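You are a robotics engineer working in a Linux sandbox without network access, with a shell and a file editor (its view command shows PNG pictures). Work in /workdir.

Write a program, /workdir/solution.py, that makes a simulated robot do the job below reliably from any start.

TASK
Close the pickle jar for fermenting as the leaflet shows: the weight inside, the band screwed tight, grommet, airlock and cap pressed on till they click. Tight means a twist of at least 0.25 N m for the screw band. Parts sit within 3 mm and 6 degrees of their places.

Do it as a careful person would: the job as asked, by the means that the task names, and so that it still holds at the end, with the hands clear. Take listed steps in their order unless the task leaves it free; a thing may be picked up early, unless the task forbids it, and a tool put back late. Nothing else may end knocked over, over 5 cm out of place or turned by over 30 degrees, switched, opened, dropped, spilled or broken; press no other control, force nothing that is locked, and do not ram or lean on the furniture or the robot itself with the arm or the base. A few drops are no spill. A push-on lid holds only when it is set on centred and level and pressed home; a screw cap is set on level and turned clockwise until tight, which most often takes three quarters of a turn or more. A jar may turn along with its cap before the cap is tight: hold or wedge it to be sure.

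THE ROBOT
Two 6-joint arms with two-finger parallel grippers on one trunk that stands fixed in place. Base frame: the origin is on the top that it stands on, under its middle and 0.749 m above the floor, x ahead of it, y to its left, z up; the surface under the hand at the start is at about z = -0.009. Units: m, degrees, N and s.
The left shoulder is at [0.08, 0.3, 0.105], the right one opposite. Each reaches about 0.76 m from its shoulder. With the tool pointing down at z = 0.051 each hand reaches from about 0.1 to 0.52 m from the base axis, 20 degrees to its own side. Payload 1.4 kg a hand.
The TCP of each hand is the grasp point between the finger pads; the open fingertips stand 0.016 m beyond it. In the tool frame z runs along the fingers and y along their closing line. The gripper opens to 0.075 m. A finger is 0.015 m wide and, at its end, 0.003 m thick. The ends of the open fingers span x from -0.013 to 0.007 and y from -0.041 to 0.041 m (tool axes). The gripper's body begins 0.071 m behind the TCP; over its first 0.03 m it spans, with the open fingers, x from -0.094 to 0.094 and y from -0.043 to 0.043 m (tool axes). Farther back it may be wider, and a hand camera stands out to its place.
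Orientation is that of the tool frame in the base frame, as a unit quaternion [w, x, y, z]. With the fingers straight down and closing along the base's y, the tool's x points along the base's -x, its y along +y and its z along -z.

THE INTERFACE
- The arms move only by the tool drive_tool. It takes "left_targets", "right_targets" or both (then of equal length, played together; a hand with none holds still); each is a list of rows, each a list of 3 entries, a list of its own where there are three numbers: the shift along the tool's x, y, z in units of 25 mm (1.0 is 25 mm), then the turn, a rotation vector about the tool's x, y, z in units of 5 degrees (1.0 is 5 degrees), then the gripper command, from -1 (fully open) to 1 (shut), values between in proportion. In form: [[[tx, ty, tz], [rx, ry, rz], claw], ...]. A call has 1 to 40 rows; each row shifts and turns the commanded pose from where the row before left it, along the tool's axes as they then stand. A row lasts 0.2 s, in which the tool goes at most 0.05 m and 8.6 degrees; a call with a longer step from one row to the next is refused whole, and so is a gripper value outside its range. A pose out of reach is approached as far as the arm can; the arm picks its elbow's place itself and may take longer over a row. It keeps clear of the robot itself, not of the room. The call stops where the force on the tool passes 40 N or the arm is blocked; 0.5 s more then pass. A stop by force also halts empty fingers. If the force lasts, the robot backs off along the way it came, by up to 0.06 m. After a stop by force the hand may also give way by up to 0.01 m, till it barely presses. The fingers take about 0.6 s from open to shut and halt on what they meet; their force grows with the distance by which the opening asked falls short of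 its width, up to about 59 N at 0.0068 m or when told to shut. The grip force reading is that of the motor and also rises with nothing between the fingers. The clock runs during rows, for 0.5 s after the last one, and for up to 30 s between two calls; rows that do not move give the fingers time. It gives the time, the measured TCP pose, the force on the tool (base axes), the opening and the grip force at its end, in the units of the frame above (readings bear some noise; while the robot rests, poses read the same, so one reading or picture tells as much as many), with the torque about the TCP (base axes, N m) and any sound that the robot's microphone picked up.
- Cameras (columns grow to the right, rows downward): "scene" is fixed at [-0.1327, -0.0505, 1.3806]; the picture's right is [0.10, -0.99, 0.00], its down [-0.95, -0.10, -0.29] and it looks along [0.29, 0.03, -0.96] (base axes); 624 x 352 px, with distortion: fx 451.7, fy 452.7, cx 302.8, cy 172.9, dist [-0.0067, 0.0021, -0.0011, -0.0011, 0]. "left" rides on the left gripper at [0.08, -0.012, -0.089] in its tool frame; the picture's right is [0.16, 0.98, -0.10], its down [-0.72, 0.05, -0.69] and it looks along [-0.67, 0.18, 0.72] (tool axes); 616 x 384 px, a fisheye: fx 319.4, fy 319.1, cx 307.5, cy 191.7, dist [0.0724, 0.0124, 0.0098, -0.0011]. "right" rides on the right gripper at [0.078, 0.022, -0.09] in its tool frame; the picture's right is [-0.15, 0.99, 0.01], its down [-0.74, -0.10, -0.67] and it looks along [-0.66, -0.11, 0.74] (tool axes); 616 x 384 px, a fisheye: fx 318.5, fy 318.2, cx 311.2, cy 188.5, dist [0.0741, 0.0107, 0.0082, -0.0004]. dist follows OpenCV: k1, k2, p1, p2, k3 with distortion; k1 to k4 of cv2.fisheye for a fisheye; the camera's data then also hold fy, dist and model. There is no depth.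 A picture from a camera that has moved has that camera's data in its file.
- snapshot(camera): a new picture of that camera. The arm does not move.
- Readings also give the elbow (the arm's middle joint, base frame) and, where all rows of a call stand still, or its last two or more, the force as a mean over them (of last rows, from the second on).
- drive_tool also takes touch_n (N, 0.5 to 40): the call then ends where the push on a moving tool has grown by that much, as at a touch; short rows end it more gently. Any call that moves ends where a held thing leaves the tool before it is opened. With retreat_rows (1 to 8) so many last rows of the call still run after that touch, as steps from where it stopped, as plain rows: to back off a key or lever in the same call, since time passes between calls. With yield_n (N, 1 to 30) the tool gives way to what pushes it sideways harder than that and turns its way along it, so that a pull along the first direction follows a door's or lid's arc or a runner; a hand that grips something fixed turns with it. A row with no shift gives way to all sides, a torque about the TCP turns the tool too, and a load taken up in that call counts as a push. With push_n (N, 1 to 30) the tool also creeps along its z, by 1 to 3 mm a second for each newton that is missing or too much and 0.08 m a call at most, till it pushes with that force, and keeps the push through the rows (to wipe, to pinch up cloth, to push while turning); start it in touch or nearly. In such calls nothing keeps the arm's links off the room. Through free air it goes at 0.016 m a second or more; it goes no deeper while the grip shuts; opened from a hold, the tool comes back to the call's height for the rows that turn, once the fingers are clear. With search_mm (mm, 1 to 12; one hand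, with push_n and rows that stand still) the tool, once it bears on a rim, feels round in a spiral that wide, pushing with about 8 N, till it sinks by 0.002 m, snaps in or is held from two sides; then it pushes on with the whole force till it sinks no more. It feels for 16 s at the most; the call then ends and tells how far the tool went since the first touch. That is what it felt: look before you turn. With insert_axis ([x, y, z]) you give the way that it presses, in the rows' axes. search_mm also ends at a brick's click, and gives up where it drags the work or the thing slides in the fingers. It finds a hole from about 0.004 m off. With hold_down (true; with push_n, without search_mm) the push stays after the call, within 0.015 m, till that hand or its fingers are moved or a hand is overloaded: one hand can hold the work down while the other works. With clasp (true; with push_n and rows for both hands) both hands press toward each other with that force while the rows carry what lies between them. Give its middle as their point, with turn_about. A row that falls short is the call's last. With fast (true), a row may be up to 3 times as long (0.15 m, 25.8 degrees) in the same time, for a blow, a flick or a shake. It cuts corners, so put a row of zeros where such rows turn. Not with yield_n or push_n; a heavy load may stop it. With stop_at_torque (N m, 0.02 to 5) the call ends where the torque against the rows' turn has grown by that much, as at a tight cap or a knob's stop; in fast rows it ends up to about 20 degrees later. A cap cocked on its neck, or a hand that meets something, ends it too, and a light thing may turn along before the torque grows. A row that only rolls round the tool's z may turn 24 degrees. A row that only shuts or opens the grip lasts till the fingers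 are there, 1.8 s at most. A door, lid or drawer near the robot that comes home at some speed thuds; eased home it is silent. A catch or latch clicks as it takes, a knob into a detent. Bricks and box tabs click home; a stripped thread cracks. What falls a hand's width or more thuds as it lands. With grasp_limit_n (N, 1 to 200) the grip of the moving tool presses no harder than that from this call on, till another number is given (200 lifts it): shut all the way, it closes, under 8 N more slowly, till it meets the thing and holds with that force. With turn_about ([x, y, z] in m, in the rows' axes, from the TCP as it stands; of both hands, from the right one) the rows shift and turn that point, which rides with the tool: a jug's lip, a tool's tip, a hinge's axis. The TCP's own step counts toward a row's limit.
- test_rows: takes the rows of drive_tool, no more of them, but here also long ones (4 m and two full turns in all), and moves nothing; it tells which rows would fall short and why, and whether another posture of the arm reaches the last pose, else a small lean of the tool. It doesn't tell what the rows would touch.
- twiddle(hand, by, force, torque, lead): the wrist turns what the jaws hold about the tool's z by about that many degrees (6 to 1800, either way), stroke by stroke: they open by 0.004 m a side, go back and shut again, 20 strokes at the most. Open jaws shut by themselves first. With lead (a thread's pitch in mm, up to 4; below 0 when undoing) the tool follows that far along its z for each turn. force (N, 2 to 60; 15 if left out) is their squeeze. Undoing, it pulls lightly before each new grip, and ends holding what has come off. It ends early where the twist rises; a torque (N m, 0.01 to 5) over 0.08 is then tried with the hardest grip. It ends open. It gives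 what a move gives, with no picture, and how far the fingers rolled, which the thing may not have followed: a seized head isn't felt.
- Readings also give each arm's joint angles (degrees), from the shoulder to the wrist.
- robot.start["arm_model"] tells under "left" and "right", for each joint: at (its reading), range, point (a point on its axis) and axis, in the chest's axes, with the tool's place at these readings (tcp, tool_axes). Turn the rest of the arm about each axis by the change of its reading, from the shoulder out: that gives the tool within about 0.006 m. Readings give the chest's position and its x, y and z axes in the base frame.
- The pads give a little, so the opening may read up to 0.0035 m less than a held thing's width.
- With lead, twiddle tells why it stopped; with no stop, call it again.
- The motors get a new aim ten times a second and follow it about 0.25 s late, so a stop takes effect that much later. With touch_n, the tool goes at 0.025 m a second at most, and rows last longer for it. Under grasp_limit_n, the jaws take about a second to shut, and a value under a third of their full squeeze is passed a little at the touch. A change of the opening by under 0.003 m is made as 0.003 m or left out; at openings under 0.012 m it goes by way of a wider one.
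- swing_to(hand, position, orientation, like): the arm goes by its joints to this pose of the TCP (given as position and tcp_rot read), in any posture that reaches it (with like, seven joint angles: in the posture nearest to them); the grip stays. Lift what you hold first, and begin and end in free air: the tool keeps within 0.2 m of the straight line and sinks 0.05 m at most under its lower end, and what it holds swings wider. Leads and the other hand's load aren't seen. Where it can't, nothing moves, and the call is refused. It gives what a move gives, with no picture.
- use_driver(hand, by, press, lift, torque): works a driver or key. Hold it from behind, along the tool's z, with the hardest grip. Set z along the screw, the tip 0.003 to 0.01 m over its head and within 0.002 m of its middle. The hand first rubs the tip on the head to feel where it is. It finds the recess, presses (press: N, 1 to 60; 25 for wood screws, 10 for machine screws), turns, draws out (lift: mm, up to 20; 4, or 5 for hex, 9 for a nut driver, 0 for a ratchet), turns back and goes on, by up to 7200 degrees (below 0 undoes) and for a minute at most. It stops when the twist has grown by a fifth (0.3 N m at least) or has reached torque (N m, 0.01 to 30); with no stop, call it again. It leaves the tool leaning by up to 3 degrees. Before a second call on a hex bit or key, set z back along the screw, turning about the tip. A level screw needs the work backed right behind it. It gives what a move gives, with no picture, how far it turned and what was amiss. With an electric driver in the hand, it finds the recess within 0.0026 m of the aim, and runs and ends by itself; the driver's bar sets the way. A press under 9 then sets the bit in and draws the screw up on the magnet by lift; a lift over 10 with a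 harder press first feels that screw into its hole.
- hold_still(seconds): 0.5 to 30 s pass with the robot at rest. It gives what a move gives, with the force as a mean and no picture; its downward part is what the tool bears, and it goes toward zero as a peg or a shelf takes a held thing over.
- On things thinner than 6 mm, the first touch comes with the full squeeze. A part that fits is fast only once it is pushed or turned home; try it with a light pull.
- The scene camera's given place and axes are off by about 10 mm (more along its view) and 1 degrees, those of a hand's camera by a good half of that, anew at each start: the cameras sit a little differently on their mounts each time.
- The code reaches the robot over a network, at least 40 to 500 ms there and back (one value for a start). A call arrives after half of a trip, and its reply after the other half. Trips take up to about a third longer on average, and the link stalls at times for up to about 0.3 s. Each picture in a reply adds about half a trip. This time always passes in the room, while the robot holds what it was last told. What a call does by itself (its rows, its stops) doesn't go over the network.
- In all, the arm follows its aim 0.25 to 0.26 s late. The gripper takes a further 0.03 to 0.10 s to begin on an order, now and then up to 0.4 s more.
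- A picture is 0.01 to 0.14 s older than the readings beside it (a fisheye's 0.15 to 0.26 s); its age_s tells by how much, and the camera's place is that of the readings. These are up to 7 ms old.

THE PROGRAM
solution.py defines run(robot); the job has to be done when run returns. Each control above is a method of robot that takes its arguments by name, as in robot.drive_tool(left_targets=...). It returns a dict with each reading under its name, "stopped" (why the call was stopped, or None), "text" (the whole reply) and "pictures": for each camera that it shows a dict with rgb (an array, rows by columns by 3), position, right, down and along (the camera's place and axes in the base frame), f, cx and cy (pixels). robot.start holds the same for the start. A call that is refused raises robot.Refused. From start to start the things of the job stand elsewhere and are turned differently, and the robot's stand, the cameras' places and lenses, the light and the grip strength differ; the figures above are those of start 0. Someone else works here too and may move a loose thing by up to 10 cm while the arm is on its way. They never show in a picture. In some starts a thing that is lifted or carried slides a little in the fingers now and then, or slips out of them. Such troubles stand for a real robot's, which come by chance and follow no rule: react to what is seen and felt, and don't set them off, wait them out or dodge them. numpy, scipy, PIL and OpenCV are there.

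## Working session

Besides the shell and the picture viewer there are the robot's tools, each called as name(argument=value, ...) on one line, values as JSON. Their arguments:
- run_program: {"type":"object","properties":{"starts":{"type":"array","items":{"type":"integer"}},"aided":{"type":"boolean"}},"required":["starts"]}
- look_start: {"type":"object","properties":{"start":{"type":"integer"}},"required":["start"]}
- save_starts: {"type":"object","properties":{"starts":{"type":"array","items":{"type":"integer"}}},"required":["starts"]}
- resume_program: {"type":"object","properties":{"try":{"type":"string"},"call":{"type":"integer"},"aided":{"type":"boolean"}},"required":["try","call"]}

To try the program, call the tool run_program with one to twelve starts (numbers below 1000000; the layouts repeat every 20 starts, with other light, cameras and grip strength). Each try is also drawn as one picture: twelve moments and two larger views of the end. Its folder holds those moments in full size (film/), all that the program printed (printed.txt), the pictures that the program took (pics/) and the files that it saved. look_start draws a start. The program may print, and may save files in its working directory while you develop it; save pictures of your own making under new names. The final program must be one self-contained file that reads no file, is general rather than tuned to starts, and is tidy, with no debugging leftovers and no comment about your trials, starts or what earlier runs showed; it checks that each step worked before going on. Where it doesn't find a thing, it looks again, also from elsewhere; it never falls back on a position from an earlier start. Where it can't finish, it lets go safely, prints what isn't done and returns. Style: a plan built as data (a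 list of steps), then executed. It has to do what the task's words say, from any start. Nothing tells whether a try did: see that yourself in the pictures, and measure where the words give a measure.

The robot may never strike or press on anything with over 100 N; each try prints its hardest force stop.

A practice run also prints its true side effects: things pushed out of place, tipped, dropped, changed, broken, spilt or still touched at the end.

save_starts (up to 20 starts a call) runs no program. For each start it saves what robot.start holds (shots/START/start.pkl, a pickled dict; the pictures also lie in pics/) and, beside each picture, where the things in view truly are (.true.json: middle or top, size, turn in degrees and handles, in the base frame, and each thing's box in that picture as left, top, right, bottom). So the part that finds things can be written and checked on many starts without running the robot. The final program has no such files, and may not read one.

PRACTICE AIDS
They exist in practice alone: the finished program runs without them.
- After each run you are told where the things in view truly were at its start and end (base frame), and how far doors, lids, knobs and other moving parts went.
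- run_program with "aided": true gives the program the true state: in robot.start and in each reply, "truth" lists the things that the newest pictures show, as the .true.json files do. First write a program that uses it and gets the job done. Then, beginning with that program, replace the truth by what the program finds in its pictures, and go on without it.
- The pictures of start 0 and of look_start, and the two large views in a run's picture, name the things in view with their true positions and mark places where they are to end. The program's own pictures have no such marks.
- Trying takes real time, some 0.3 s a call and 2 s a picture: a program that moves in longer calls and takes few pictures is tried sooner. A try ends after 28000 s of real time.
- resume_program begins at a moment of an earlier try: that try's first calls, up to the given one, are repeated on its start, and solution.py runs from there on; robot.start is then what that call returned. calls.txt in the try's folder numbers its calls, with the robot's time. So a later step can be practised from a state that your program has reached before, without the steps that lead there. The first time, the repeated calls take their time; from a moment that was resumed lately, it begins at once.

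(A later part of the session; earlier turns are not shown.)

```bash
cd /workdir && cat src/s5_arm.py src/s6_cell.py
```

```text
# ---------------------------------------------------------------- moving an arm

class Setback(Exception):
    """An attempt went wrong in a way that another attempt may put right."""


class Link:
    """The robot's controls. Counts how often push fits were heard to snap home, and to pop out again."""

    def __init__(self, robot):
        self.robot, self.snaps, self.pops = robot, 0, 0

    def call(self, control, **arguments):
        try:
            reply = getattr(self.robot, control)(**arguments)
        except self.robot.Refused as refusal:
            raise Setback(f'{control} was refused: {refusal}') from refusal
        heard = str(reply.get('heard'))
        self.snaps += heard.count('snap')
        self.pops += heard.count('pop')
        return reply

    def picture(self, camera):
        return self.call('snapshot', camera=camera)['pictures'][camera]


def stepped(a, b, count):
    return [a + (b - a) * (i + 1) / count for i in range(count)]


class Arm:
    """One arm. The poses that it is given are true ones; its model turns them into commands."""
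    WRIST_GIVE = np.array([0, 0, 0, 0.1, 0.1, 0])  # radians for each newton metre

    def __init__(self, link, side):
        self.link, self.side, self.sign = link, side, 1 if side == 'left' else -1
        start = link.robot.start
        self.note(start)
        linkage = Linkage(start['arm_model'][side], np.array(start['chest position']))
        self.model = ArmModel(linkage, self.reading, View(start['pictures'][side]), self.width)
        self.aim, self.trim, self.adrift, self.opening = self.reading, np.zeros(6), True, FULL_OPENING
        self.load = self.hold = self.dropped = None

    def note(self, reply):
        axes = Rotation.from_quat(np.roll(reply[f'{self.side}_tcp_rot'], -1)).as_matrix()
        self.reading = Pose(np.array(reply[f'{self.side}_position']), axes)
        self.force = np.array(reply.get(f'{self.side}_mean force', reply[f'{self.side}_force']))
        self.moment = np.array(reply[f'{self.side}_moment'])
        self.width = reply[f'{self.side}_gripper_width']

    @property
    def joints(self):
        return self.model.linkage.joints(self.reading.place, self.reading.axes)

    @property
    def tool(self):
        return self.model.true(self.reading)

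    @property
    def held(self):
        """Where the part in the hand is."""
        return self.tool.carrying(self.hold)

    def slack(self, pose):
        return self.model.slack(self.model.joints(pose))

    def height_over(self, target):
        return (self.tool.place - target.place)[2]

    def bearing_to(self, point):
        return bearing(point - self.model.linkage.base)

    def look(self):
        return self.model.view(self.link.picture(self.side), self.width)

    def spheres(self, joints, opening):
        """Middles and radii of spheres that cover the hand, its load, the arm and, last of all, its foot."""
        hand = [(*point, 0.029) for point in grid([-0.072, -0.040, -0.005], spread(0.072, 0.036), [-0.09])]
        hand += [(*self.model.mount.place, 0.026), (0.03, 0, -0.13, 0.02), (-0.044, 0, -0.125, 0.04)]
        for near, far in zip(FINGER_SECTIONS, FINGER_SECTIONS[1:]):
            for front, _, _, back in stepped(far, near, 4):
                radius = back[1] / 2
                hand += [(x, side * (opening / 2 + radius), front[2] - 1.5 * MM, radius)
                         for side in (1, -1) for x in np.linspace(front[0] + radius, back[0] - radius, 3)]
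        if self.load:
            hull = self.load.shape.hull
            hand += [(*point, 0) for point in self.hold.to_world(np.vstack([hull, hull[::2] * [0.5, 0.5, 1]]))]
        hand, tool, chain = np.array(hand), self.model.pose(joints), self.model.skeleton(joints)
        shares = np.r_[5, 4.5, np.linspace(4, 3, 6), np.linspace(2, 1, 7), 0.5]
        links = np.maximum(0, 1 - abs(shares[:, None] - np.arange(6))) @ chain
        middles = tool.place[..., None, :] + hand[:, :3] @ np.swapaxes(tool.axes, -1, -2)
        return np.concatenate([middles, links], -2), np.r_[hand[:, 3], [0.045] * len(shares)]

    def own_room(self, joints, middles, radii):
        """The least gap between the hand's spheres and the arm's own base and upper arm."""
        middles, radii = middles[:, radii < 0.045], radii[radii < 0.045]
        chain = self.model.skeleton(joints)[:, :, None]
        gaps = []
        for a, b, radius in ((chain[:, 0], chain[:, 1], 0.06), (chain[:, 1], chain[:, 2], 0.05)):
            share = np.clip(dot(middles - a, b - a) / dot(b - a, b - a), 0, 1)
            gaps.append(norm(middles - a - along(share, b - a)) - radius - radii)
        return np.min(gaps, (0, 2))

    def within_reach(self, pose):
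        """A pose, pitched up about the foot of the load as far as the arm needs in order to reach it."""
        centre = pose.to_world(self.hold.place) if self.load else pose.place
        pitched = pose.turned(about(heading(self.model.joints(pose)[0] - np.pi / 2), np.arange(60) * DEG), centre)
        return pitched[np.argmax(self.slack(pitched) > DEG)]

    def posture(self, degrees):
        return np.radians(degrees) * [self.sign, 1, 1, 1, self.sign, self.sign]

    def raised(self, joints, height, reach):
        """A posture like the given one, with the tool at least that high and at most that far out."""
        tool = self.model.pose(joints)
        out = (tool.place - self.model.linkage.base) * FLAT
        shift = max(0, height - tool.place[2]) * UP - max(0, norm(out) - reach) * heading(joints[0])
        tool = self.within_reach(tool.shifted(shift))
        return self.model.joints(tool) if shift.any() and self.slack(tool) > 0 else joints

    def path(self, postures):
        """Joint angles, one set for each row, that lead through the postures."""
        rows = []
        for a, b in zip(postures, postures[1:]):
            places, axes = self.model.linkage.pose(np.array([a] + stepped(a, b, 10)))
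            turns = norm(turn_vector(np.swapaxes(axes[:-1], 1, 2) @ axes[1:]))
            count = 10 * max(norm(np.diff(places, axis=0)).max() / 0.025, turns.max() / (7 * DEG))
            rows += stepped(a, b, int(count + 0.99))
        return np.array(rows or postures[-1:])

    def drive(self, aims, **options):
        """Commands a series of poses as they are read. Returns why it stopped early, if it did."""
        claw = 1 - 2 * min(self.opening / FULL_OPENING, 1)
        for first in range(0, len(aims), 40):
            chunk = aims[first:first + 40]
            steps = [after.seen_from(before) for before, after in zip([self.aim] + chunk, chunk)]
            rows = [[(step.place / 0.025).tolist(), (turn_vector(step.axes) / (5 * DEG)).tolist(), claw]
                    for step in steps]
            reply = self.link.call('drive_tool', **{f'{self.side}_targets': rows}, **options)
            self.note(reply)
            self.aim = chunk[-1]
            stop = reply['stopped'] or next((key for key in reply if 'out of reach' in key), '')
            if stop:
                self.aim, self.trim, self.adrift = self.reading, np.zeros(6), True
            if self.load and ('left the tool' in stop or self.width < 0.4 * self.load.grip.width):
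                self.dropped, self.load = self.load, None
                raise Setback(f'the {self.dropped.name} slipped out of the fingers')
            if stop:
                return stop
        return None

    def command(self, target, push=0.0):
        """The aim for a true pose, allowing for how the wrist gives under a downward push."""
        joints = self.model.joints(target)
        levers = (self.model.pose(joints + 1e-4 * np.eye(6)).place - self.model.pose(joints).place)[:, 2] / 1e-4
        joints = np.clip(joints + self.trim - push * levers * self.WRIST_GIVE, *self.model.limits)
        return Pose(*self.model.linkage.pose(joints))

    def line_to(self, aim, pace):
        step = aim.seen_from(self.aim)
        whole = np.r_[step.place, turn_vector(step.axes)]
        count = 1 + int(max(norm(whole[:3]) / pace, norm(whole[3:]) / (5 * DEG)))
        return [self.aim.carrying(Pose(way[:3], turn(way[3:]))) for way in stepped(0, whole, count)]

    def move(self, target, pace=0.012, push=0.0, **options):
        """Goes straight to a pose, by at most pace in each row."""
        target = self.within_reach(target)
        if self.slack(target) < -2 * DEG:
            raise Setback('a pose is out of reach')
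        aims = self.line_to(self.command(target, push), pace)
        return self.drive(aims + aims[-1:] * 2, **options)

    def settle(self, target, tolerance=0.6 * MM, pace=0.012):
        """Goes to a pose in free air and takes out what the soft joints fall short by."""
        target = self.within_reach(target)
        for attempt in range(8):
            stop = self.move(target, pace)
            miss = self.tool.seen_from(target)
            if stop or norm(miss.place) > (0.003 if norm(self.force) > 13 else 0.018):
                raise Setback('the hand met something on its way')
            if max(norm(miss.place), 0.025 * norm(turn_vector(miss.axes))) < max(tolerance, attempt * 0.3 * MM):
                return
            self.trim += 0.8 * (self.model.joints(target) - self.joints)
        raise Setback('the hand does not come to rest where it should')

    def lower(self, target, force, beyond):
        """Goes down to a pose, or a little beyond it, till a force or a click ends that. Returns the height left."""
        height, push, friction, snaps = self.height_over(target), 0.0, None, self.link.snaps
        while push < force and self.link.snaps == snaps and self.height_over(target) > -beyond:
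            height -= 2 * MM if friction is None or height < 0.012 or push > 3 else 4 * MM
            aim, before = target.shifted(height * UP), self.tool
            if self.move(aim, push=push) or height < -0.05:
                break
            friction = min(self.force[2], 4.0) if friction is None else friction
            push = max(0.0, self.force[2] - friction)
            if push < 3 and self.height_over(before) < -0.7 * MM:
                centred = self.tool.shifted((aim.place - self.tool.place) * FLAT)
                self.trim += 0.6 * (self.model.joints(centred) - self.joints)
        return self.height_over(target)

    def ease_off(self, target):
        """Rises over a pose till the hand barely pushes down, and returns where it then is."""
        for _ in range(5):
            if self.force[2] < 7:
                break
            self.move(target.shifted((self.height_over(target) - MM) * UP))
        return target.shifted(self.height_over(target) * UP)

    def follow(self, path):
        """Goes along a path of joint angles through free air. If it is stopped, it backs off and returns why."""
        if self.adrift:
            self.aim, self.adrift = self.reading, False
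            quaternion = np.roll(Rotation.from_matrix(self.aim.axes).as_quat(), 1)
            with suppress(Setback):
                self.link.call('swing_to', hand=self.side, position=self.aim.place.tolist(), orientation=quaternion.tolist())
        self.trim = np.zeros(6)
        aims = Pose(*self.model.linkage.pose(path))
        stop = self.drive(self.line_to(aims[0], 0.04) + [aims[i] for i in [*range(1, len(path)), -1, -1]])
        if stop:
            self.drive(self.line_to(aims[max(0, norm(path - self.joints).argmin() - 3)], 0.012))
        return stop

    def set_fingers(self, opening, force=None):
        self.opening = opening
        self.drive([self.aim] * 2, **({'grasp_limit_n': force} if force else {}))


# ---------------------------------------------------------------- planning and looking

# Joint angles of the left arm in degrees; the right arm mirrors them.
PARKED, ASIDE = (45, 114, -78, -1, 0, 0), (95, 80, -30, -3, 0, 0)
SURVEY = [(28, 106, -85, 0, -42, -83), (-15, 106, -85, 0, -42, -83), (-15, 110, -87, -7, 0, 0),
          (-52, 112, -88, -2, 0, 0), (-62, 106, -85, 0, 42, 83)]
YAWS = np.arange(-180, 180, 7.5) * DEG


class Workcell:
    """Both arms and the scene camera, with the moves and looks that every skill is made of."""

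    def __init__(self, robot):
        self.link, self.scene_camera, self.world = Link(robot), FixedCamera(), None
        self.arms = [Arm(self.link, 'left'), Arm(self.link, 'right')]
        self.berth = 0.025  # what the robot wants kept free between its arms

    def other(self, arm):
        return self.arms[arm is self.arms[0]]

    def look(self, arm=None):
        """A view from an arm's camera, or from the scene camera."""
        view = arm.look() if arm else View(self.link.picture('scene'), self.scene_camera)
        view.arms = [body for each in self.arms
                     for body in each.model.bodies(each.joints, each.width)[:2 if each is arm else None]]
        return view

    def room(self, arm, joints, opening=None, ignore=(), low=False, alone=False):
        """The least gap that an arm leaves at each of several postures; if alone, once the other arm is aside."""
        middles, radii = arm.spheres(joints, max(arm.width, arm.opening) if opening is None else opening)
        other = self.other(arm)
        others, other_radii = other.spheres(other.posture(ASIDE) if alone else other.joints, other.width)
        between = [((cdist(points, others) - other_radii).min(1) - radii).min() - self.berth for points in middles]
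        things = self.world.room(middles[:, :-1], radii[:-1], ignore, low)
        return np.min([things, arm.own_room(joints, middles, radii), between], 0)

    def way_out(self, arm, joints):
        """Postures that lead up from a given one, each as far from everything as a short step can get."""
        postures, steps = [joints], 0.015 * inclined((0, 25, 50), 45)
        while len(postures) < 12 and self.room(arm, postures[-1][None]) < 0.03:
            tool = arm.model.pose(postures[-1])
            options = np.array([arm.model.joints(arm.within_reach(tool.shifted(step))) for step in steps])
            postures.append(options[np.argmax(self.room(arm, options) - (arm.model.slack(options) < 0))])
        return postures

    def routes(self, arm, goal):
        """Yields paths of joint angles to a goal, the low and plain ones first."""
        for exits in (lambda joints: [joints], lambda joints: self.way_out(arm, joints)):
            leaving, arriving = exits(arm.joints), exits(goal)[::-1]
            ends = leaving[-1], arriving[0]
            lowest = min(arm.model.pose(joints).place[2] for joints in ends)
            for height, reach in [(-1, 1), *product(np.arange(lowest + 0.02, 0.39, 0.025), (1, 0.26, 0.2))]:
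                raised = [arm.raised(joints, height, 1) for joints in ends]
                drawn_in = [arm.raised(joints, height, reach) for joints in ends]
                yield arm.path([*leaving, raised[0], *drawn_in, raised[1], *arriving])

    def route(self, arm, goal):
        """The first path to a goal that keeps well clear of everything, or else the clearest one, or None."""
        ends = np.array([arm.joints, goal])
        if not self.world:
            return arm.path(ends)
        end_rooms, end_places = self.room(arm, ends) - MM, arm.model.pose(ends).place * FLAT
        best, best_lack = None, np.inf
        for path in self.routes(arm, goal):
            room, gone = self.room(arm, path), cdist(arm.model.pose(path).place * FLAT, end_places)
            lack = (np.minimum(0.015, (end_rooms + 0.3 * gone).min(1)) - room).max()
            if lack < 0:
                return path
            if lack < best_lack and room.min() > min(3 * MM, end_rooms.min() - 2 * MM):
                best, best_lack = path, lack
        return best

    def travel(self, arm, goal):
        """Moves an arm to a posture, after the other one if that is in the way."""
        if self.world and self.room(arm, goal[None]) < min(0.012, self.room(arm, goal[None], alone=True)):
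            self.make_way(arm, goal)
        path = self.route(arm, goal)
        if path is None:
            self.make_way(arm, goal)
            path = self.route(arm, goal)
        self.pursue(arm, path)

    def make_way(self, arm, goal):
        """Parks the other arm, or leans it right aside if an arm has to work near its shoulder."""
        other, ends = self.other(arm), arm.model.pose(np.array([arm.joints, goal])).place
        self.park(other, ASIDE if norm((ends - other.model.linkage.base) * FLAT).min() < 0.3 else PARKED)

    def park(self, arm, posture=PARKED):
        if min(abs(arm.posture(each) - arm.joints).max() for each in (posture, ASIDE)) > 5 * DEG:
            self.pursue(arm, self.route(arm, arm.posture(posture)))

    def pursue(self, arm, path):
        if path is None:
            raise Setback('there is no free way for the arm')
        if arm.follow(path):
            self.berth = min(self.berth + 0.015, 0.05)
            raise Setback('the arm was stopped on its way')

    def best_posture(self, arm, tools, costs, rate):
        """The index and the cost of the best of an array of tool poses; rate gives more costs for those in reach."""
        joints = arm.model.joints(tools)
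        slack = arm.model.slack(joints)
        costs = costs + abs(joints[:, 4]) + 0.7 * abs(joints[:, 5]) + 3 * np.maximum(0, 8 * DEG - slack)
        usable = np.flatnonzero((slack > 2 * DEG) & np.isfinite(costs))
        if not len(usable):
            return 0, np.inf
        costs = costs[usable] + rate(tools[usable], joints[usable])
        return usable[costs.argmin()], costs.min()

    def watch(self, arm, point, beside=None):
        """Aims an empty hand's camera at a point between its open fingers, across the view of the other hand."""
        yaws, pitches, distances = grid(YAWS[::2], np.arange(3, 45, 8) * DEG, np.arange(0.19, 0.4, 0.02)).T
        axes, eye = hand_axes(yaws, pitches), arm.model.mount.place
        rays = apply(axes, unit([0.018, 0, 0.03] - eye))
        tools = Pose(point - along(distances, rays) - apply(axes, eye), axes)
        other = self.other(arm)
        costs = 20 * distances
        if beside:
            costs += 4 * dot(rays, unit(point - other.model.camera_on(other.tool).place)) ** 2
        others, radii = other.spheres(other.joints, other.width)

        def rate(poses, joints):
            lines = point + along(np.arange(0.04, 0.18, 0.02)[:, None], unit(poses.place + apply(poses.axes, eye) - point))
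            hidden = (cdist(lines.reshape(-1, 3), others) - radii).reshape(len(lines), len(joints), -1).min((0, 2))
            hidden = np.minimum(hidden, self.world.room(np.swapaxes(lines[1:], 0, 1), 0))
            cramped = self.room(arm, joints, FULL_OPENING) < 0.014
            return np.where(cramped, np.inf, 150 * np.maximum(0, 0.02 - hidden) + 0.2 * abs(joints - arm.joints).sum(1))

        index, cost = self.best_posture(arm, tools, costs, rate)
        if np.isfinite(cost):
            arm.opening = FULL_OPENING
            self.travel(arm, arm.model.joints(tools[index]))
        return np.isfinite(cost)

    def survey(self, _):
        """Looks over the table from many places, calibrates the arms and finds the parts."""
        for arm in self.arms:
            arm.opening = 0.0
            arm.follow(arm.path([arm.joints, arm.raised(arm.joints, 0.2, 1), arm.raised(arm.joints, 0.27, 0.22),
                                 arm.posture(PARKED)]))
        views = [self.look()]
        for arm in self.arms:
            for posture in SURVEY:
                self.travel(arm, arm.posture(posture))
                views.append(self.look(arm))
            self.park(arm)
        self.world = World(views, self.arms)
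        for part in PARTS:
            self.world.note(part, self.world.search(views, part))

    def find(self, part):
        """Looks for a part, first from where the cameras are and then from elsewhere."""
        self.world.poses.pop(part, None)
        views = [self.look(arm) for arm in (None, *self.arms)]
        if self.world.note(part, self.world.search(views, part), 1.5):
            return
        for arm in self.arms:
            if not arm.load:
                arm.opening = 0.0
                for posture in SURVEY:
                    with suppress(Setback):
                        self.travel(arm, arm.posture(posture))
                        views.append(self.look(arm))
                self.park(arm)
                if self.world.note(part, self.world.search(views, part), 1.5):
                    return
        if not self.world.note(part, self.world.search(views, part)):
            raise Setback(f'the {part.name} is nowhere to be seen')
```

```bash
cd /workdir && cat src/s7_hands.py
```

```text
# ---------------------------------------------------------------- taking and setting down

LIGHT_GRIP, FIRM_GRIP = 8, 50  # newtons
STEEP = 42 * DEG  # the greatest pitch of the hand at which it can press a part down


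def crowding(room):
    """The cost of leaving little room round the hand."""
    return np.where(room < 1.5 * MM, np.inf, 300 * np.maximum(0, 0.012 - room))


class Handler(Workcell):
    """Picks parts up however they lie, and sets them down."""

    def __init__(self, robot):
        super().__init__(robot)
        self.failed_grips = []

    @contextmanager
    def trying(self, tool):
        """Remembers a grip if what is done with it fails, so that another one is tried next."""
        self.failed_grips.append(tool)
        yield
        self.failed_grips.pop()

    def pitch_costs(self, arm, part, foot):
        """Pitches of the hand from a part's axis, and their costs, if its foot has to be held at a given place."""
        if foot is None:
            pitches = np.arange(-130, 170, 5) * DEG
            return pitches, 5 * abs(pitches - 10 * DEG)
        pitches = np.arange(10, 68 if part is AIRLOCK else 40, 2) * DEG
        axes = hand_axes(arm.bearing_to(foot), pitches)
        pitches = pitches[arm.slack(Pose(foot + part.grip.height * UP - apply(axes, PINCH), axes)) > 6 * DEG]
        return pitches, 8 * pitches

    def choose_grip(self, arm, part, foot, near=0.0):
        """The cost of the best grip on a part, and its tool pose. near is the cost of moving the joints."""
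        pose, grip = self.world.poses[part], part.grip
        pitches, costs = self.pitch_costs(arm, part, foot)
        if not len(pitches):
            return np.inf, None
        axes = frame(pose.axis) @ hand_axes(*grid(YAWS, pitches).T)
        pinch, slant = pose.at(grip.height), np.minimum(abs(axes[:, 2, 1]) * grip.opening / 2, 3 * MM)
        lowest = pose.to_world(part.shape.hull)[:, 2].min() + 2 * MM + PINCH_HEIGHT + slant
        tools = Pose(pinch - apply(axes, PINCH + arm.sign * grip.offset * LEFT), axes)
        tools = tools.shifted(along(np.maximum(0, lowest - pinch[2]), UP))
        costs = np.where(tools.axis[:, 2] < -0.6, np.tile(costs, len(YAWS)), np.inf)
        for failed in self.failed_grips:
            costs += 3 * (norm(tools.place - failed.place) < 0.03) * (abs(axes[..., 1] @ failed.axes[:, 1]) > 0.92)
        ignore = [part, JAR] if self.world.on_jar(pinch) else [part]

        def rate(poses, joints):
            backed = arm.model.joints(poses.shifted(-0.025 * poses.axis))
            room = np.minimum(*(self.room(arm, each, grip.opening, ignore, low=True, alone=True)
                                for each in (joints, backed)))
            return crowding(room) + near * abs(joints - arm.joints).sum(1)

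        index, cost = self.best_posture(arm, tools, costs, rate)
        return cost + 4 * abs(norm((pose.place - arm.model.linkage.base) * FLAT) - 0.3), tools[index]

    def examine(self, arm, part):
        """Looks at a part from close by and notes how it lies. Tells whether it stands level on the ground."""
        world, view = self.world, self.look(arm)
        known = world.poses.pop(part)
        guesses = world.ways_to_rest(part, known.at(part.shape.middle)) + [known]
        pose = world.match([view], part, guesses, 0.014, 0.7)
        if pose.support < 2 * part.proof:
            pose = best_of([pose, world.search([view], part)])
        if not world.note(part, pose):
            raise Setback(f'the {part.name} is not where it was')
        middle = pose.at(part.shape.middle)
        level = world.ways_to_rest(part, middle * FLAT)[0]
        if angle_between(pose.axis, UP) > 5 * DEG or abs(level.place - pose.place)[2] > 6 * MM:
            return False
        world.poses[part] = Pose(middle - part.shape.middle * UP, np.eye(3), doubt=depth_doubt(view, part.shape, middle))
        self.weigh_height(part, level.place[2], 1.5 * MM)
        return True

    def weigh_height(self, part, height, doubt):
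        """Corrects where a picture showed a part to be by what else is known of the height of its foot."""
        pose = self.world.poses[part]
        pose.place = blend([(pose.place, pose.doubt), (pose.place * FLAT + height * UP, scatter(UP, doubt, 0.1))])

    def grasp(self, part, foot=None):
        """Grips a part so that its foot can be held at a given place. Returns the arm, or None if neither can."""
        for _ in range(4):
            offers = {arm: self.choose_grip(arm, part, foot) for arm in self.arms}
            arm = min(offers, key=lambda each: offers[each][0])
            cost, planned = offers[arm]
            if cost > (100 if foot is None else 16):
                return None
            self.make_way(arm, arm.model.joints(planned))
            arm.opening = part.grip.opening
            with self.trying(planned):
                self.travel(arm, arm.model.joints(arm.within_reach(planned.shifted(-0.045 * planned.axis))))
            level = self.examine(arm, part)
            cost, tool = self.choose_grip(arm, part, foot, near=2)
            change = tool.seen_from(planned)
            if np.isfinite(cost) and norm(change.place) < 0.02 and norm(turn_vector(change.axes)) < 20 * DEG:
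                with self.trying(tool):
                    self.close_on(arm, part, tool, level)
                return arm
        raise Setback(f'the pictures do not agree on how the {part.name} lies')

    def close_on(self, arm, part, tool, level):
        """Brings the open fingers from close by to a tool pose, and shuts them on the part."""
        grip = part.grip
        arm.settle(tool.shifted(-0.008 * tool.axis), 1.5 * MM)
        if level and part not in (JAR, WEIGHT, AIRLOCK):
            tool = self.feel_ground(arm, part, tool)
        for _ in range(3):
            arm.settle(tool, MM, pace=4 * MM)
            arm.set_fingers(0.0, LIGHT_GRIP)
            if arm.height_over(tool) < 1.5 * MM:
                break
            arm.set_fingers(grip.opening)
        hold = self.world.poses[part].seen_from(arm.tool)
        arm.set_fingers(0.0, grip.force)
        if not 0.5 * grip.width < arm.width < grip.width + 0.01:
            raise Setback(f'the fingers did not close on the {part.name}')
        del self.world.poses[part]
        centring = (arm.sign * grip.offset - hold.at(grip.tip)[1]) * LEFT
        arm.load, arm.hold = part, Pose(hold.place + centring, frame(hold.axis))

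    def take(self, part, foot=None):
        """The same, and lifts the part."""
        arm = self.grasp(part, foot)
        if arm:
            tool = arm.tool
            with self.trying(tool):
                arm.move(tool.shifted(0.014 * UP), pace=5 * MM)
                arm.move(tool.shifted(0.03 * UP))
            self.check_hold(arm, self.look(arm), lengthwise=0.5 * MM, across=3 * MM)
        return arm

    def feel_ground(self, arm, part, tool):
        """Touches the ground beside a part with the open fingers, and corrects the part's place and the grip by that."""
        pose = self.world.poses[part]
        error, before = arm.lower(tool.shifted(-part.grip.tip * UP), 4, 5 * MM), pose.place
        if error > max(5 * MM, part.grip.tip):
            raise Setback(f'the fingers did not come down beside the {part.name}')
        if abs(error) < 5 * MM:
            self.weigh_height(part, before[2] + error, 0.2 * MM)
        return tool.shifted(pose.place - before)

    def check_hold(self, arm, view, lengthwise=1.5 * MM, across=0.6 * MM):
        """Sees how the part sits between the fingers, given how sure its place along and across its axis is."""
        part, tool, held = arm.load, arm.tool, arm.held
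        if arm.width < 0.8 * part.grip.width:
            return
        swings = turn(grid(spread(12, 12) if part.grip.offset else [0], spread(40, 4), [0]) * DEG)
        guesses = [held] + [tool.carrying(arm.hold.turned(each, PINCH)) for each in swings]
        tip = part.grip.tip
        seen = sight(view, part.shape, guesses, 7 * MM, part.grip.play, tip)
        if seen.support > part.proof:
            slide, doubt, prior = seen.at(tip) - held.at(tip), seen.doubt[:3, :3], scatter(held.axis, lengthwise, across)
            if slide @ np.linalg.solve(doubt + prior, slide) > 5:
                prior += scatter(tool.axes[:, 1], 0.0, 4 * MM)
            arm.hold = seen.shifted(blend([(np.zeros(3), doubt), (-slide, prior)])).seen_from(tool)

    def let_go(self, arm, target, pushing=False):
        """Opens the fingers, unless pushing only after easing off, and lifts the hand. Notes where the part was left."""
        part, rest = arm.load, target.shifted(arm.height_over(target) * UP) if pushing else arm.ease_off(target)
        self.world.poses[part], arm.load = arm.held, None
        arm.set_fingers(part.grip.width + 0.009)
        arm.move(rest.shifted(0.016 * UP), pace=6 * MM)
        arm.move(rest.shifted(0.016 * UP - 0.03 * rest.axis))

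    def holding_at(self, arm, pose):
        """The tool pose, facing away from the arm's base, that holds its load at a pose."""
        tool = Pose(pose.place, frame(pose.axis)).carrying(upright(np.zeros(3)).seen_from(arm.hold))
        yaw = arm.bearing_to(pose.place) + np.pi / 2 - bearing(tool.axes[:, 1])
        return tool.turned(about(pose.axis, yaw), pose.place)

    def spot_costs(self, part, spots, arms):
        """How bad places are for standing a part: crowded, on the board's edge, near the mast or out of best reach."""
        world = self.world
        spots = spots * FLAT + along(world.ground(spots), UP)
        room = world.room(spots[..., None, :] + along([0.04, 0.11], UP), np.array([0, 0.04]), [part], low=True)
        reach = np.max([abs(norm(spots - arm.model.linkage.base) - 0.37) for arm in arms], 0)
        return (reach + 0.8 * np.maximum(0, part.shape.radius + 0.065 - room) + (room < part.shape.radius + 0.022)
                + (abs(world.beyond_board(spots)) < part.shape.radius + 8 * MM) + np.maximum(0, 0.25 - spots[..., 0]))

    def free_spots(self, part, arms, count):
        chart = Chart(0.01, np.array([[0.21, -0.3], [0.45, 0.31]]))
        return [spot + self.world.ground(spot) * UP
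                for spot, _ in chart.peaks(-self.spot_costs(part, chart.points, arms), count, 0.035)]

    def way_down(self, arm, spot, drop):
        """The cost of the best way to leave the held part at a spot, letting it fall by drop, and its tool pose."""
        part, outward = arm.load, arm.bearing_to(spot)
        level, yaws = self.holding_at(arm, upright(spot)), about(UP, YAWS[::2])
        rests = np.radians([90] if part is AIRLOCK else [rest for rest in part.rests if rest <= 90])
        tools, costs = [], []
        for tilt in spread(90, 5) * DEG:
            tipping = about(heading(outward + np.pi / 2), tilt)
            rest = self.world.resting(part.shape, spot, tipping @ UP)
            tools.append(level.turned(tipping, spot).shifted(rest.place - spot + drop * UP).turned(yaws, spot))
            costs.append(min(20 * abs(abs(tilt) - rests) + 5 * rests) + 3 * apply(yaws, rest.axis) @ heading(outward))
        tools = Pose(np.vstack([tool.place for tool in tools]), np.vstack([tool.axes for tool in tools]))

        def rate(_, joints):
            return crowding(self.room(arm, joints, part.grip.opening, low=True, alone=True))

        index, cost = self.best_posture(arm, tools, np.concatenate(costs), rate)
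        return cost + 150 * drop, tools[index]

    def set_down(self, arm, spot=None):
        """Stands the held part on a free spot as nearly upright as the hand can hold it, or else lays it down."""
        part = arm.load
        spots = self.free_spots(part, [arm], 3) if spot is None else [spot]
        for spot, drop in product(spots, (0, 0.045)):
            cost, target = self.way_down(arm, spot, drop)
            if cost < 26 + 300 * drop:
                self.travel(arm, arm.model.joints(arm.within_reach(target.shifted(0.025 * UP))))
                arm.settle(target.shifted(8 * MM * UP), 2 * MM)
                arm.lower(target, 10 if part is JAR else 3, 6 * MM)
                return self.let_go(arm, target)
        raise Setback(f'there is no way to set the {part.name} down')

    def rearrange(self, part):
        """Moves a part that cannot be gripped well as it lies, or else a neighbour that is in the way."""
        poses = self.world.poses
        gaps = {each: norm((pose.place - poses[part].place) * FLAT) for each, pose in poses.items()
                if each is part or each not in (AIRLOCK, JAR)}
        for each in sorted(gaps, key=gaps.get):
            arm = gaps[each] < 0.11 and self.take(each)
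            if arm:
                return self.set_down(arm)
        del poses[part]
        raise Setback(f'there is no way to grip the {part.name}')

    def fetch(self, part, foot):
        """Gets a part into a hand, in a grip in which its foot can be brought to a place. Returns the arm."""
        for arm in self.arms:
            tool = arm.load is part and self.holding_at(arm, upright(foot))
            if tool and arm.slack(tool) > 2 * DEG and angle_between(tool.axis, -UP) < STEEP:
                return arm
            if arm.load:
                self.set_down(arm)
        if part not in self.world.poses:
            self.find(part)
        for _ in range(4):
            arm = self.take(part, foot)
            if arm:
                return arm
            self.rearrange(part)
        raise Setback(f'there is no good grip on the {part.name}')
```

```bash
cd /workdir && cat src/s8_job.py
```

```text
# ---------------------------------------------------------------- the skills of the job

THREAD_LEAD = 3.8 * MM / (2 * np.pi)
TIGHT = 0.33  # newton metres: the twist that is asked for, and a margin for the wrist's friction
PRESS = 30  # newtons


class Job(Handler):
    """The steps of closing the jar. Each one ends by checking its result, and raises a Setback if that is wrong."""

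    def station_cost(self, spot):
        """How awkward the rest of the job is if the jar stands at a spot."""
        poses = self.world.poses
        jar, poses[JAR] = poses[JAR], upright(spot)
        grips = [min(12, *(self.choose_grip(arm, step.part, spot + step.clearance * UP)[0] for arm in self.arms))
                 for step in PLAN if step.part in poses and step.part is not JAR]
        poses[JAR] = jar
        return sum(grips) + 40 * self.spot_costs(JAR, spot, self.arms)

    def station_jar(self, _=None, leeway=1.6):
        """Sees to it that the jar stands level and clear of other things, where both arms can work on it."""
        if JAR not in self.world.poses:
            self.find(JAR)
        jar = self.world.poses[JAR]
        spots = self.free_spots(JAR, self.arms, 6)
        here, *there = (self.station_cost(spot) for spot in [jar.place] + spots)
        if here > min(there) + leeway or angle_between(jar.axis, UP) > 5 * DEG:
            spot = spots[np.argmin(there)]
            arm = self.fetch(JAR, spot + 0.03 * UP)
            self.set_down(arm, spot)
            if not self.examine(arm, JAR):
                raise Setback('the jar does not stand level')
        self.place_jar(self.world.poses[JAR].at(JAR.shape.middle))

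    def place_jar(self, point):
        """Notes that the jar stands on the ground under a point."""
        self.world.poses[JAR] = upright(point * FLAT + self.world.ground(point) * UP)

    def sight_seat(self, arm, reach):
        """Where a hand's own camera shows the jar's top to be, as measured from the held part, and how sure that is."""
        shape, view = self.world.seat_shape(), self.look(arm)
        self.check_hold(arm, view)
        view = view.without(arm.held.to_world(arm.load.shape.hull))
        seat = sight(view, shape, [self.world.poses[JAR]], reach, 0.3 * DEG, shape.height)
        if seat.support < self.world.seat_proof():
            del self.world.poses[JAR]
            raise Setback('the jar is not where it was')
        return [(seat.at(shape.height), seat.doubt[:3, :3] + depth_doubt(view, arm.load.shape, arm.held.place))]

    def sight_gap(self, arm):
        """The same from the other hand's camera, which sees how far the part is from the first one."""
        part, shape, jar = arm.load, self.world.seat_shape(), self.world.poses[JAR]
        view, hand, held = self.look(self.other(arm)), hand_bodies(arm.tool, arm.width), arm.held
        seat = sight(view.without(*hand, held.to_world(part.shape.hull)), shape, [jar], 8 * MM, 0.3 * DEG, shape.height)
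        view.eye = view.eye + jar.at(shape.height) - seat.at(shape.height)
        slides = along(spread(7, 1.5) * MM, unit(held.place - arm.model.camera_on(arm.tool).place))
        guesses = [held] + [held.shifted(slide) for slide in slides]
        seen = sight(view.without(*hand), part.shape, guesses, 3 * MM, 2 * part.grip.play, 0.0)
        if seat.support < self.world.seat_proof() or seen.support < 0.8 * part.proof:
            return []
        return [(jar.at(shape.height) + held.place - seen.place, (seat.doubt + seen.doubt)[:3, :3])]

    def over_seat(self, arm, height):
        return self.holding_at(arm, upright(self.world.poses[JAR].at(arm.load.seat + height)))

    def present(self, step):
        """Fetches a step's part and holds it level and centred just over its seat. Returns the arm."""
        part, world = step.part, self.world
        if JAR not in world.poses:
            self.station_jar(leeway=8)
        arm = self.fetch(part, world.poses[JAR].at(step.clearance))
        self.travel(arm, arm.model.joints(arm.within_reach(self.over_seat(arm, step.entry + 0.025))))
        self.place_jar(blend(self.sight_seat(arm, 0.015)))
        top = world.poses[JAR].at(world.seat_shape().height)
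        sightings = [(top, scatter(UP, 1.5 * MM, 3 * MM))]
        arm.move(self.over_seat(arm, step.entry + 0.014))
        watched = self.watch(self.other(arm), world.poses[JAR].at(part.seat + step.entry), beside=arm)
        for _ in range(3):
            arm.settle(self.over_seat(arm, step.entry + 8 * MM), MM)
            sightings += self.sight_seat(arm, 7 * MM) + (self.sight_gap(arm) if watched else [])
            self.place_jar(blend(sightings))
            if norm((arm.held.place - world.poses[JAR].place) * FLAT) < 1.5 * MM:
                break
        arm.hold = arm.held.shifted((top - blend(sightings)) * UP).seen_from(arm.tool)
        return arm

    def views_of_top(self, part):
        """Yields a view of a part's seat from each hand, with the jar's pose as that view shows it."""
        jar, height = self.world.poses[JAR], part.seat + part.shape.height
        whole = self.world.seat_shape(*[part] * (part is not FLOAT))
        for arm in sorted(self.arms, key=lambda each: norm(each.tool.place - jar.at(height))):
            if self.watch(arm, jar.at(height)):
                view = self.look(arm)
                yield view, sight(view, whole, [jar], 0.014, 0.3 * DEG, height)

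    def inspect(self, part):
        """Tells by both hands' cameras whether a part sits in its place on the jar, and notes where it is."""
        world, jar = self.world, self.world.poses[JAR]
        layer, below = stack([part]), world.seat_shape()
        layer, below = (Turned(layer.sections + below.sections, shape.rims, shape.walls) for shape in (layer, below))
        middle, gaps, tilts = part.seat + part.shape.middle, [], []
        for view, whole in self.views_of_top(part):
            guesses = [whole.turned(swing(UP, axis), whole.at(middle)) for axis in inclined((0, 7, 14), 45)]
            seen = sight(view, layer, guesses, 5 * MM, 3 * DEG, middle)
            seat = fit([view], below, upright(seen.at(middle) - middle * UP), 2 * MM, 0.4 * DEG, pivot=middle)
            if seen.support > 0.7 * part.proof and part.likeness([view], seen.shifted(part.seat * seen.axis)) > 0.1:
                gaps.append((seen.at(middle) - seat.at(middle), (seen.doubt + seat.doubt)[:3, :3]))
                tilts.append((np.cross(UP, seen.axis), seen.doubt[3:, 3:]))
        if not gaps:
            return False
        seated = upright(jar.at(part.seat))
        world.poses[part] = seated.turned(turn(blend(tilts)), jar.at(middle)).shifted(blend(gaps))
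        return norm(blend(gaps)) < 3 * MM and norm(blend(tilts)) < 5 * DEG

    def glimpse(self, part):
        """Tells whether a part shows through the mouth of what it was dropped into, without standing out of it."""
        shares = [[part.likeness([view], jar.shifted((part.seat + rise) * UP)) for rise in (0, 0.02)]
                  for view, jar in self.views_of_top(part)]
        inside, above = np.max(shares + [[0, 0]], 0)
        return inside > 0.04 and above < 0.35

    def accept(self, part):
        self.world.poses.pop(part, None)
        self.world.fitted.append(part)

    def check_level(self, arm):
        """Makes sure that what the held part bears on has not tipped it in the fingers."""
        self.check_hold(arm, self.look(arm))
        if angle_between(arm.held.axis, UP) > 12 * DEG:
            raise Setback(f'the {arm.load.name} has tipped in the fingers')

    def seek(self, arm, step, doubtful=False):
        """Lowers the held part into its seat; where it bears on the rim, tries the next likeliest place.

        If doubtful, only a rim that was felt counts, and not its expected height. Returns the pose that was aimed for.
        """
        centred, rim = self.over_seat(arm, step.release), step.entry - step.release
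        offsets, snaps = grid(spread(6, 0.3), spread(3, 0.3), [0]) * MM, self.link.snaps
        odds = np.exp(-norm(offsets / [1.5 * MM, 0.7 * MM, 1]))
        offsets, heights, tried = offsets @ about(UP, -arm.bearing_to(centred.place)), [], []

        def tap(offset):
            target, clear = centred.shifted(offset), max([rim, *heights]) + 3 * MM
            if heights:
                arm.move(arm.tool.shifted((clear - arm.height_over(target)) * UP))
            arm.settle(target.shifted(clear * UP), 0.5 * MM)
            heights.append(arm.lower(target, 5, MM))
            tried.append((arm.tool.place - centred.place) * FLAT)

        for _ in range(8 if doubtful else 14):
            tap(offsets[odds.argmax()])
            odds *= 1 - 0.95 * np.exp(-(norm(offsets - tried[-1]) / (1.1 * MM)) ** 4)
            sunk = max([-np.inf if doubtful else rim, *heights]) - 2.5 * MM
            if self.link.snaps == snaps and heights[-1] >= sunk > min(heights):
                tap(tried[np.argmin(heights)])
            if self.link.snaps > snaps or heights[-1] < sunk:
                if self.link.snaps == snaps:
                    self.check_level(arm)
                return centred.shifted(tried[-1])
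        if doubtful:
            return self.seek(arm, step)
        raise Setback(f'the {step.part.name} does not go in')

    def lay_in(self, step):
        part, world = step.part, self.world
        if not (part in world.poses and world.on_jar(world.poses[part].place) and self.inspect(part)):
            arm = self.present(step)
            self.let_go(arm, self.seek(arm, step))
            if not self.inspect(part):
                raise Setback(f'the {part.name} does not sit in its place')
        self.accept(part)

    def drop_in(self, step):
        part, world = step.part, self.world
        if not (part in world.poses and world.on_jar(world.poses[part].place) and self.glimpse(part)):
            arm = self.present(step)
            self.let_go(arm, self.seek(arm, step))
            if not self.glimpse(part):
                raise Setback(f'the {part.name} has not dropped into its place')
        self.accept(part)

    def press_in(self, step):
        """Presses a part on till it clicks, and again while that has shaken one of the push fits loose."""
        if step.part not in self.world.fitted:
            self.snap_on(step)
        for _ in range(3):
            if self.link.snaps - self.link.pops < step.clicks:
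                self.press_again(step.part)
        if self.link.snaps - self.link.pops < step.clicks:
            raise Setback('a push fit has come loose')

    def snap_on(self, step):
        part, arm = step.part, self.present(step)
        snaps = self.link.snaps
        for doubtful in (False, True):
            target = self.seek(arm, step, doubtful)
            if self.link.snaps > snaps or angle_between(target.axis, -UP) > STEEP:
                break
            arm.set_fingers(0.0, FIRM_GRIP)
            if self.link.snaps == snaps:
                arm.lower(target, PRESS, 0.016)
            if self.link.snaps > snaps:
                break
            arm.ease_off(target)
            self.check_level(arm)
        self.let_go(arm, target, pushing=part is not GROMMET)
        if self.link.snaps == snaps and part is not AIRLOCK:
            self.push_home(arm, part, target)
        if self.link.snaps == snaps:
            raise Setback(f'the {part.name} did not click')
        self.accept(part)

    def push_home(self, arm, part, target):
        """Presses with the fingertips on the top of a part that was let go at a pose."""
        top = target.shifted(self.world.poses[part].at(part.shape.height) - target.to_world(FINGERTIP))
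        arm.move(top.shifted(0.016 * UP))
        arm.set_fingers(0.45 * part.grip.width)
        arm.settle(top.shifted(8 * MM * UP), MM)
        arm.lower(top, PRESS, 0.018)
        arm.move(arm.ease_off(top).shifted(0.025 * UP))

    def press_again(self, part):
        """Grips the topmost part where it sits, and presses it down with all that is under it."""
        world = self.world
        world.fitted.remove(part)
        world.poses[part] = upright(world.poses[JAR].at(part.seat))
        try:
            arm = self.grasp(part, world.poses[part].place)
            if arm:
                target = arm.tool
                arm.set_fingers(0.0, FIRM_GRIP)
                arm.lower(target, PRESS, 0.016)
                self.let_go(arm, target, pushing=part is not GROMMET)
        finally:
            self.accept(part)

    def screw_on(self, step):
        arm = self.present(step)
        grip = self.seek(arm, step)
        self.park(self.other(arm))
        self.twist(arm, grip, -20 * DEG, 6)
        tight, strokes = False, 0
        while not tight and strokes < 14:
            grip, sweep = self.regrip_band(arm, grip, -1)
            strokes += 1
            if self.twist(arm, grip, sweep + 10 * DEG, 22, stop_at_torque=TIGHT) or arm.moment[2] > 0.7 * TIGHT:
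                self.twist(arm, arm.ease_off(self.as_turned(arm, grip)), -10 * DEG, 27)
                tight = arm.moment[2] > TIGHT
        self.let_go(arm, self.as_turned(arm, grip))
        self.place_jar(self.world.poses[BAND].place)
        if tight and self.inspect(BAND):
            return self.accept(BAND)
        self.park(self.other(arm))
        self.travel(arm, arm.model.joints(arm.within_reach(grip.shifted(0.03 * UP))))
        for _ in range(min(strokes, 7) + 1):
            grip, sweep = self.regrip_band(arm, grip, 1)
            self.twist(arm, grip, sweep, 27 if tight else 8)
            tight = False
        self.let_go(arm, self.as_turned(arm, grip))
        raise Setback('the band did not screw down tight and level')

    def as_turned(self, arm, grip):
        """A grip on the band, turned about the band's axis as far as the hand has got."""
        angle = bearing(arm.tool.axes[:, 1]) - bearing(grip.axes[:, 1])
        return grip.turned(about(UP, angle), grip.to_world(PINCH))

    def regrip_band(self, arm, grip, sense):
        """Takes the band anew, for as long a turn as the arm can make in a sense. Returns that grip and turn."""
        if arm.load:
            arm.ease_off(self.as_turned(arm, grip))
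            self.world.poses[BAND], arm.load = upright(arm.held.place), None
        arm.set_fingers(FULL_OPENING)
        view, felt = self.look(arm), self.world.poses[BAND]
        seen = sight(view, BAND.shape, [felt], 6 * MM, 2 * DEG, BAND.grip.height)
        if seen.support < BAND.proof:
            raise Setback('the band is not where it was')
        centre = blend([(seen.at(BAND.grip.height), seen.doubt[:3, :3]), (felt.at(BAND.grip.height), np.eye(3) * 2e-6)])
        yaws = sense * spread(60, 5) * DEG
        axes = hand_axes(arm.bearing_to(centre) + yaws, angle_between(grip.axis, -UP))
        tools = Pose(centre - apply(axes, PINCH), axes)
        room = self.room(arm, arm.model.joints(tools), FULL_OPENING, [JAR, BAND])
        usable = (arm.slack(tools) > 4 * DEG) & (room > 5 * MM)
        stretch = max(np.split(np.arange(len(yaws)), np.flatnonzero(~usable)), key=len)[1:]
        if len(stretch) < 6:
            raise Setback('there is no room to turn the band')
        arm.settle(tools[stretch[0]], MM)
        arm.set_fingers(0.0, BAND.grip.force)
        del self.world.poses[BAND]
        arm.load, arm.hold = BAND, upright(centre - BAND.grip.height * UP).seen_from(tools[stretch[0]])
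        return tools[stretch[0]], yaws[stretch[-1]] - yaws[stretch[0]]

    def twist(self, arm, grip, angle, push, **options):
        """Turns the held band, pressing the jar down so that it cannot turn along. Tells whether that was stopped."""
        depth, centre = 0.0, grip.to_world(PINCH)
        while arm.force[2] < push and depth < 0.03:
            depth += np.clip((push + 2 - arm.force[2]) / 3000, 1.5 * MM, 6 * MM)
            arm.move(grip.shifted(-depth * UP), push=min(push, 2000 * depth))
        aims = [arm.command(grip.turned(about(UP, each), centre).shifted((THREAD_LEAD * each - depth) * UP), push)
                for each in stepped(0, angle, int(abs(angle) / (3 * DEG)) + 1)]
        return arm.drive(aims + aims[-1:] * 2, **options)

    def recover(self):
        """Draws both hands back from whatever they were doing, and notes where a lost part will have landed."""
        for arm in self.arms:
            part, arm.dropped = arm.dropped, None
            if part and self.world.on_jar(arm.held.place):
                self.world.poses[part] = upright(self.world.poses[JAR].at(part.seat + 4 * MM))
            with suppress(Setback):
                if not arm.load and arm.opening < arm.width - 2 * MM:
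                    arm.set_fingers(arm.width + 0.012)
                if self.world and self.room(arm, arm.joints[None]) < 0.01:
                    arm.move(arm.tool.shifted(0.035 * UP))

    def withdraw(self):
        """Sets down whatever is still held, and takes both hands clear."""
        for arm in self.arms * 2:
            try:
                if arm.load:
                    self.set_down(arm)
                self.park(arm)
            except Setback:
                self.recover()


# ---------------------------------------------------------------- the plan

@dataclass(frozen=True)
class Step:
    """entry and release are heights over the part's seat: where it clears what it goes into, and where it is let go.

    clicks is how many push fits have to be home at the end of the step.
    """
    words: str
    skill: object
    part: Part = None
    entry: float = 0.0
    release: float = 0.0
    clicks: int = 0

    @property
    def clearance(self):
        """How high over the jar's foot the hand must be able to hold the part's foot."""
        return self.part.seat + self.entry + 6 * MM


ATTEMPTS = 8
PLAN = [
    Step('look over the table', Job.survey),
    Step('stand the jar where both hands reach it', Job.station_jar, JAR),
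    Step('lay the weight into the jar', Job.lay_in, WEIGHT, entry=0.026),
    Step('lay the sealing ring on the rim', Job.lay_in, RING, entry=0.005, release=0.001),
    Step('lay the lid on the ring', Job.lay_in, LID, entry=0.006, release=0.001),
    Step('screw the band tight', Job.screw_on, BAND, entry=0.018, release=0.007),
    Step('press the grommet into the lid', Job.press_in, GROMMET, entry=0.006, clicks=1),
    Step('press the airlock into the grommet', Job.press_in, AIRLOCK, entry=0.013, clicks=2),
    Step('put the float into the airlock', Job.drop_in, FLOAT, entry=0.035, release=0.023),
    Step('press the cap on the airlock', Job.press_in, CAP, entry=0.009, clicks=3),
]


def carry_out(job, step):
    for _ in range(ATTEMPTS):
        try:
            step.skill(job, step)
            return True
        except (Setback, LookupError, ValueError) as setback:
            print(f'Setback: {setback}.')
            job.recover()
    return False


def run(robot):
    job, steps = Job(robot), list(PLAN)
    while steps and carry_out(job, steps[0]):
        steps.pop(0)
    job.withdraw()
    print('Not done: ' + '; '.join(step.words for step in steps) if steps else 'The jar is closed.')
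```

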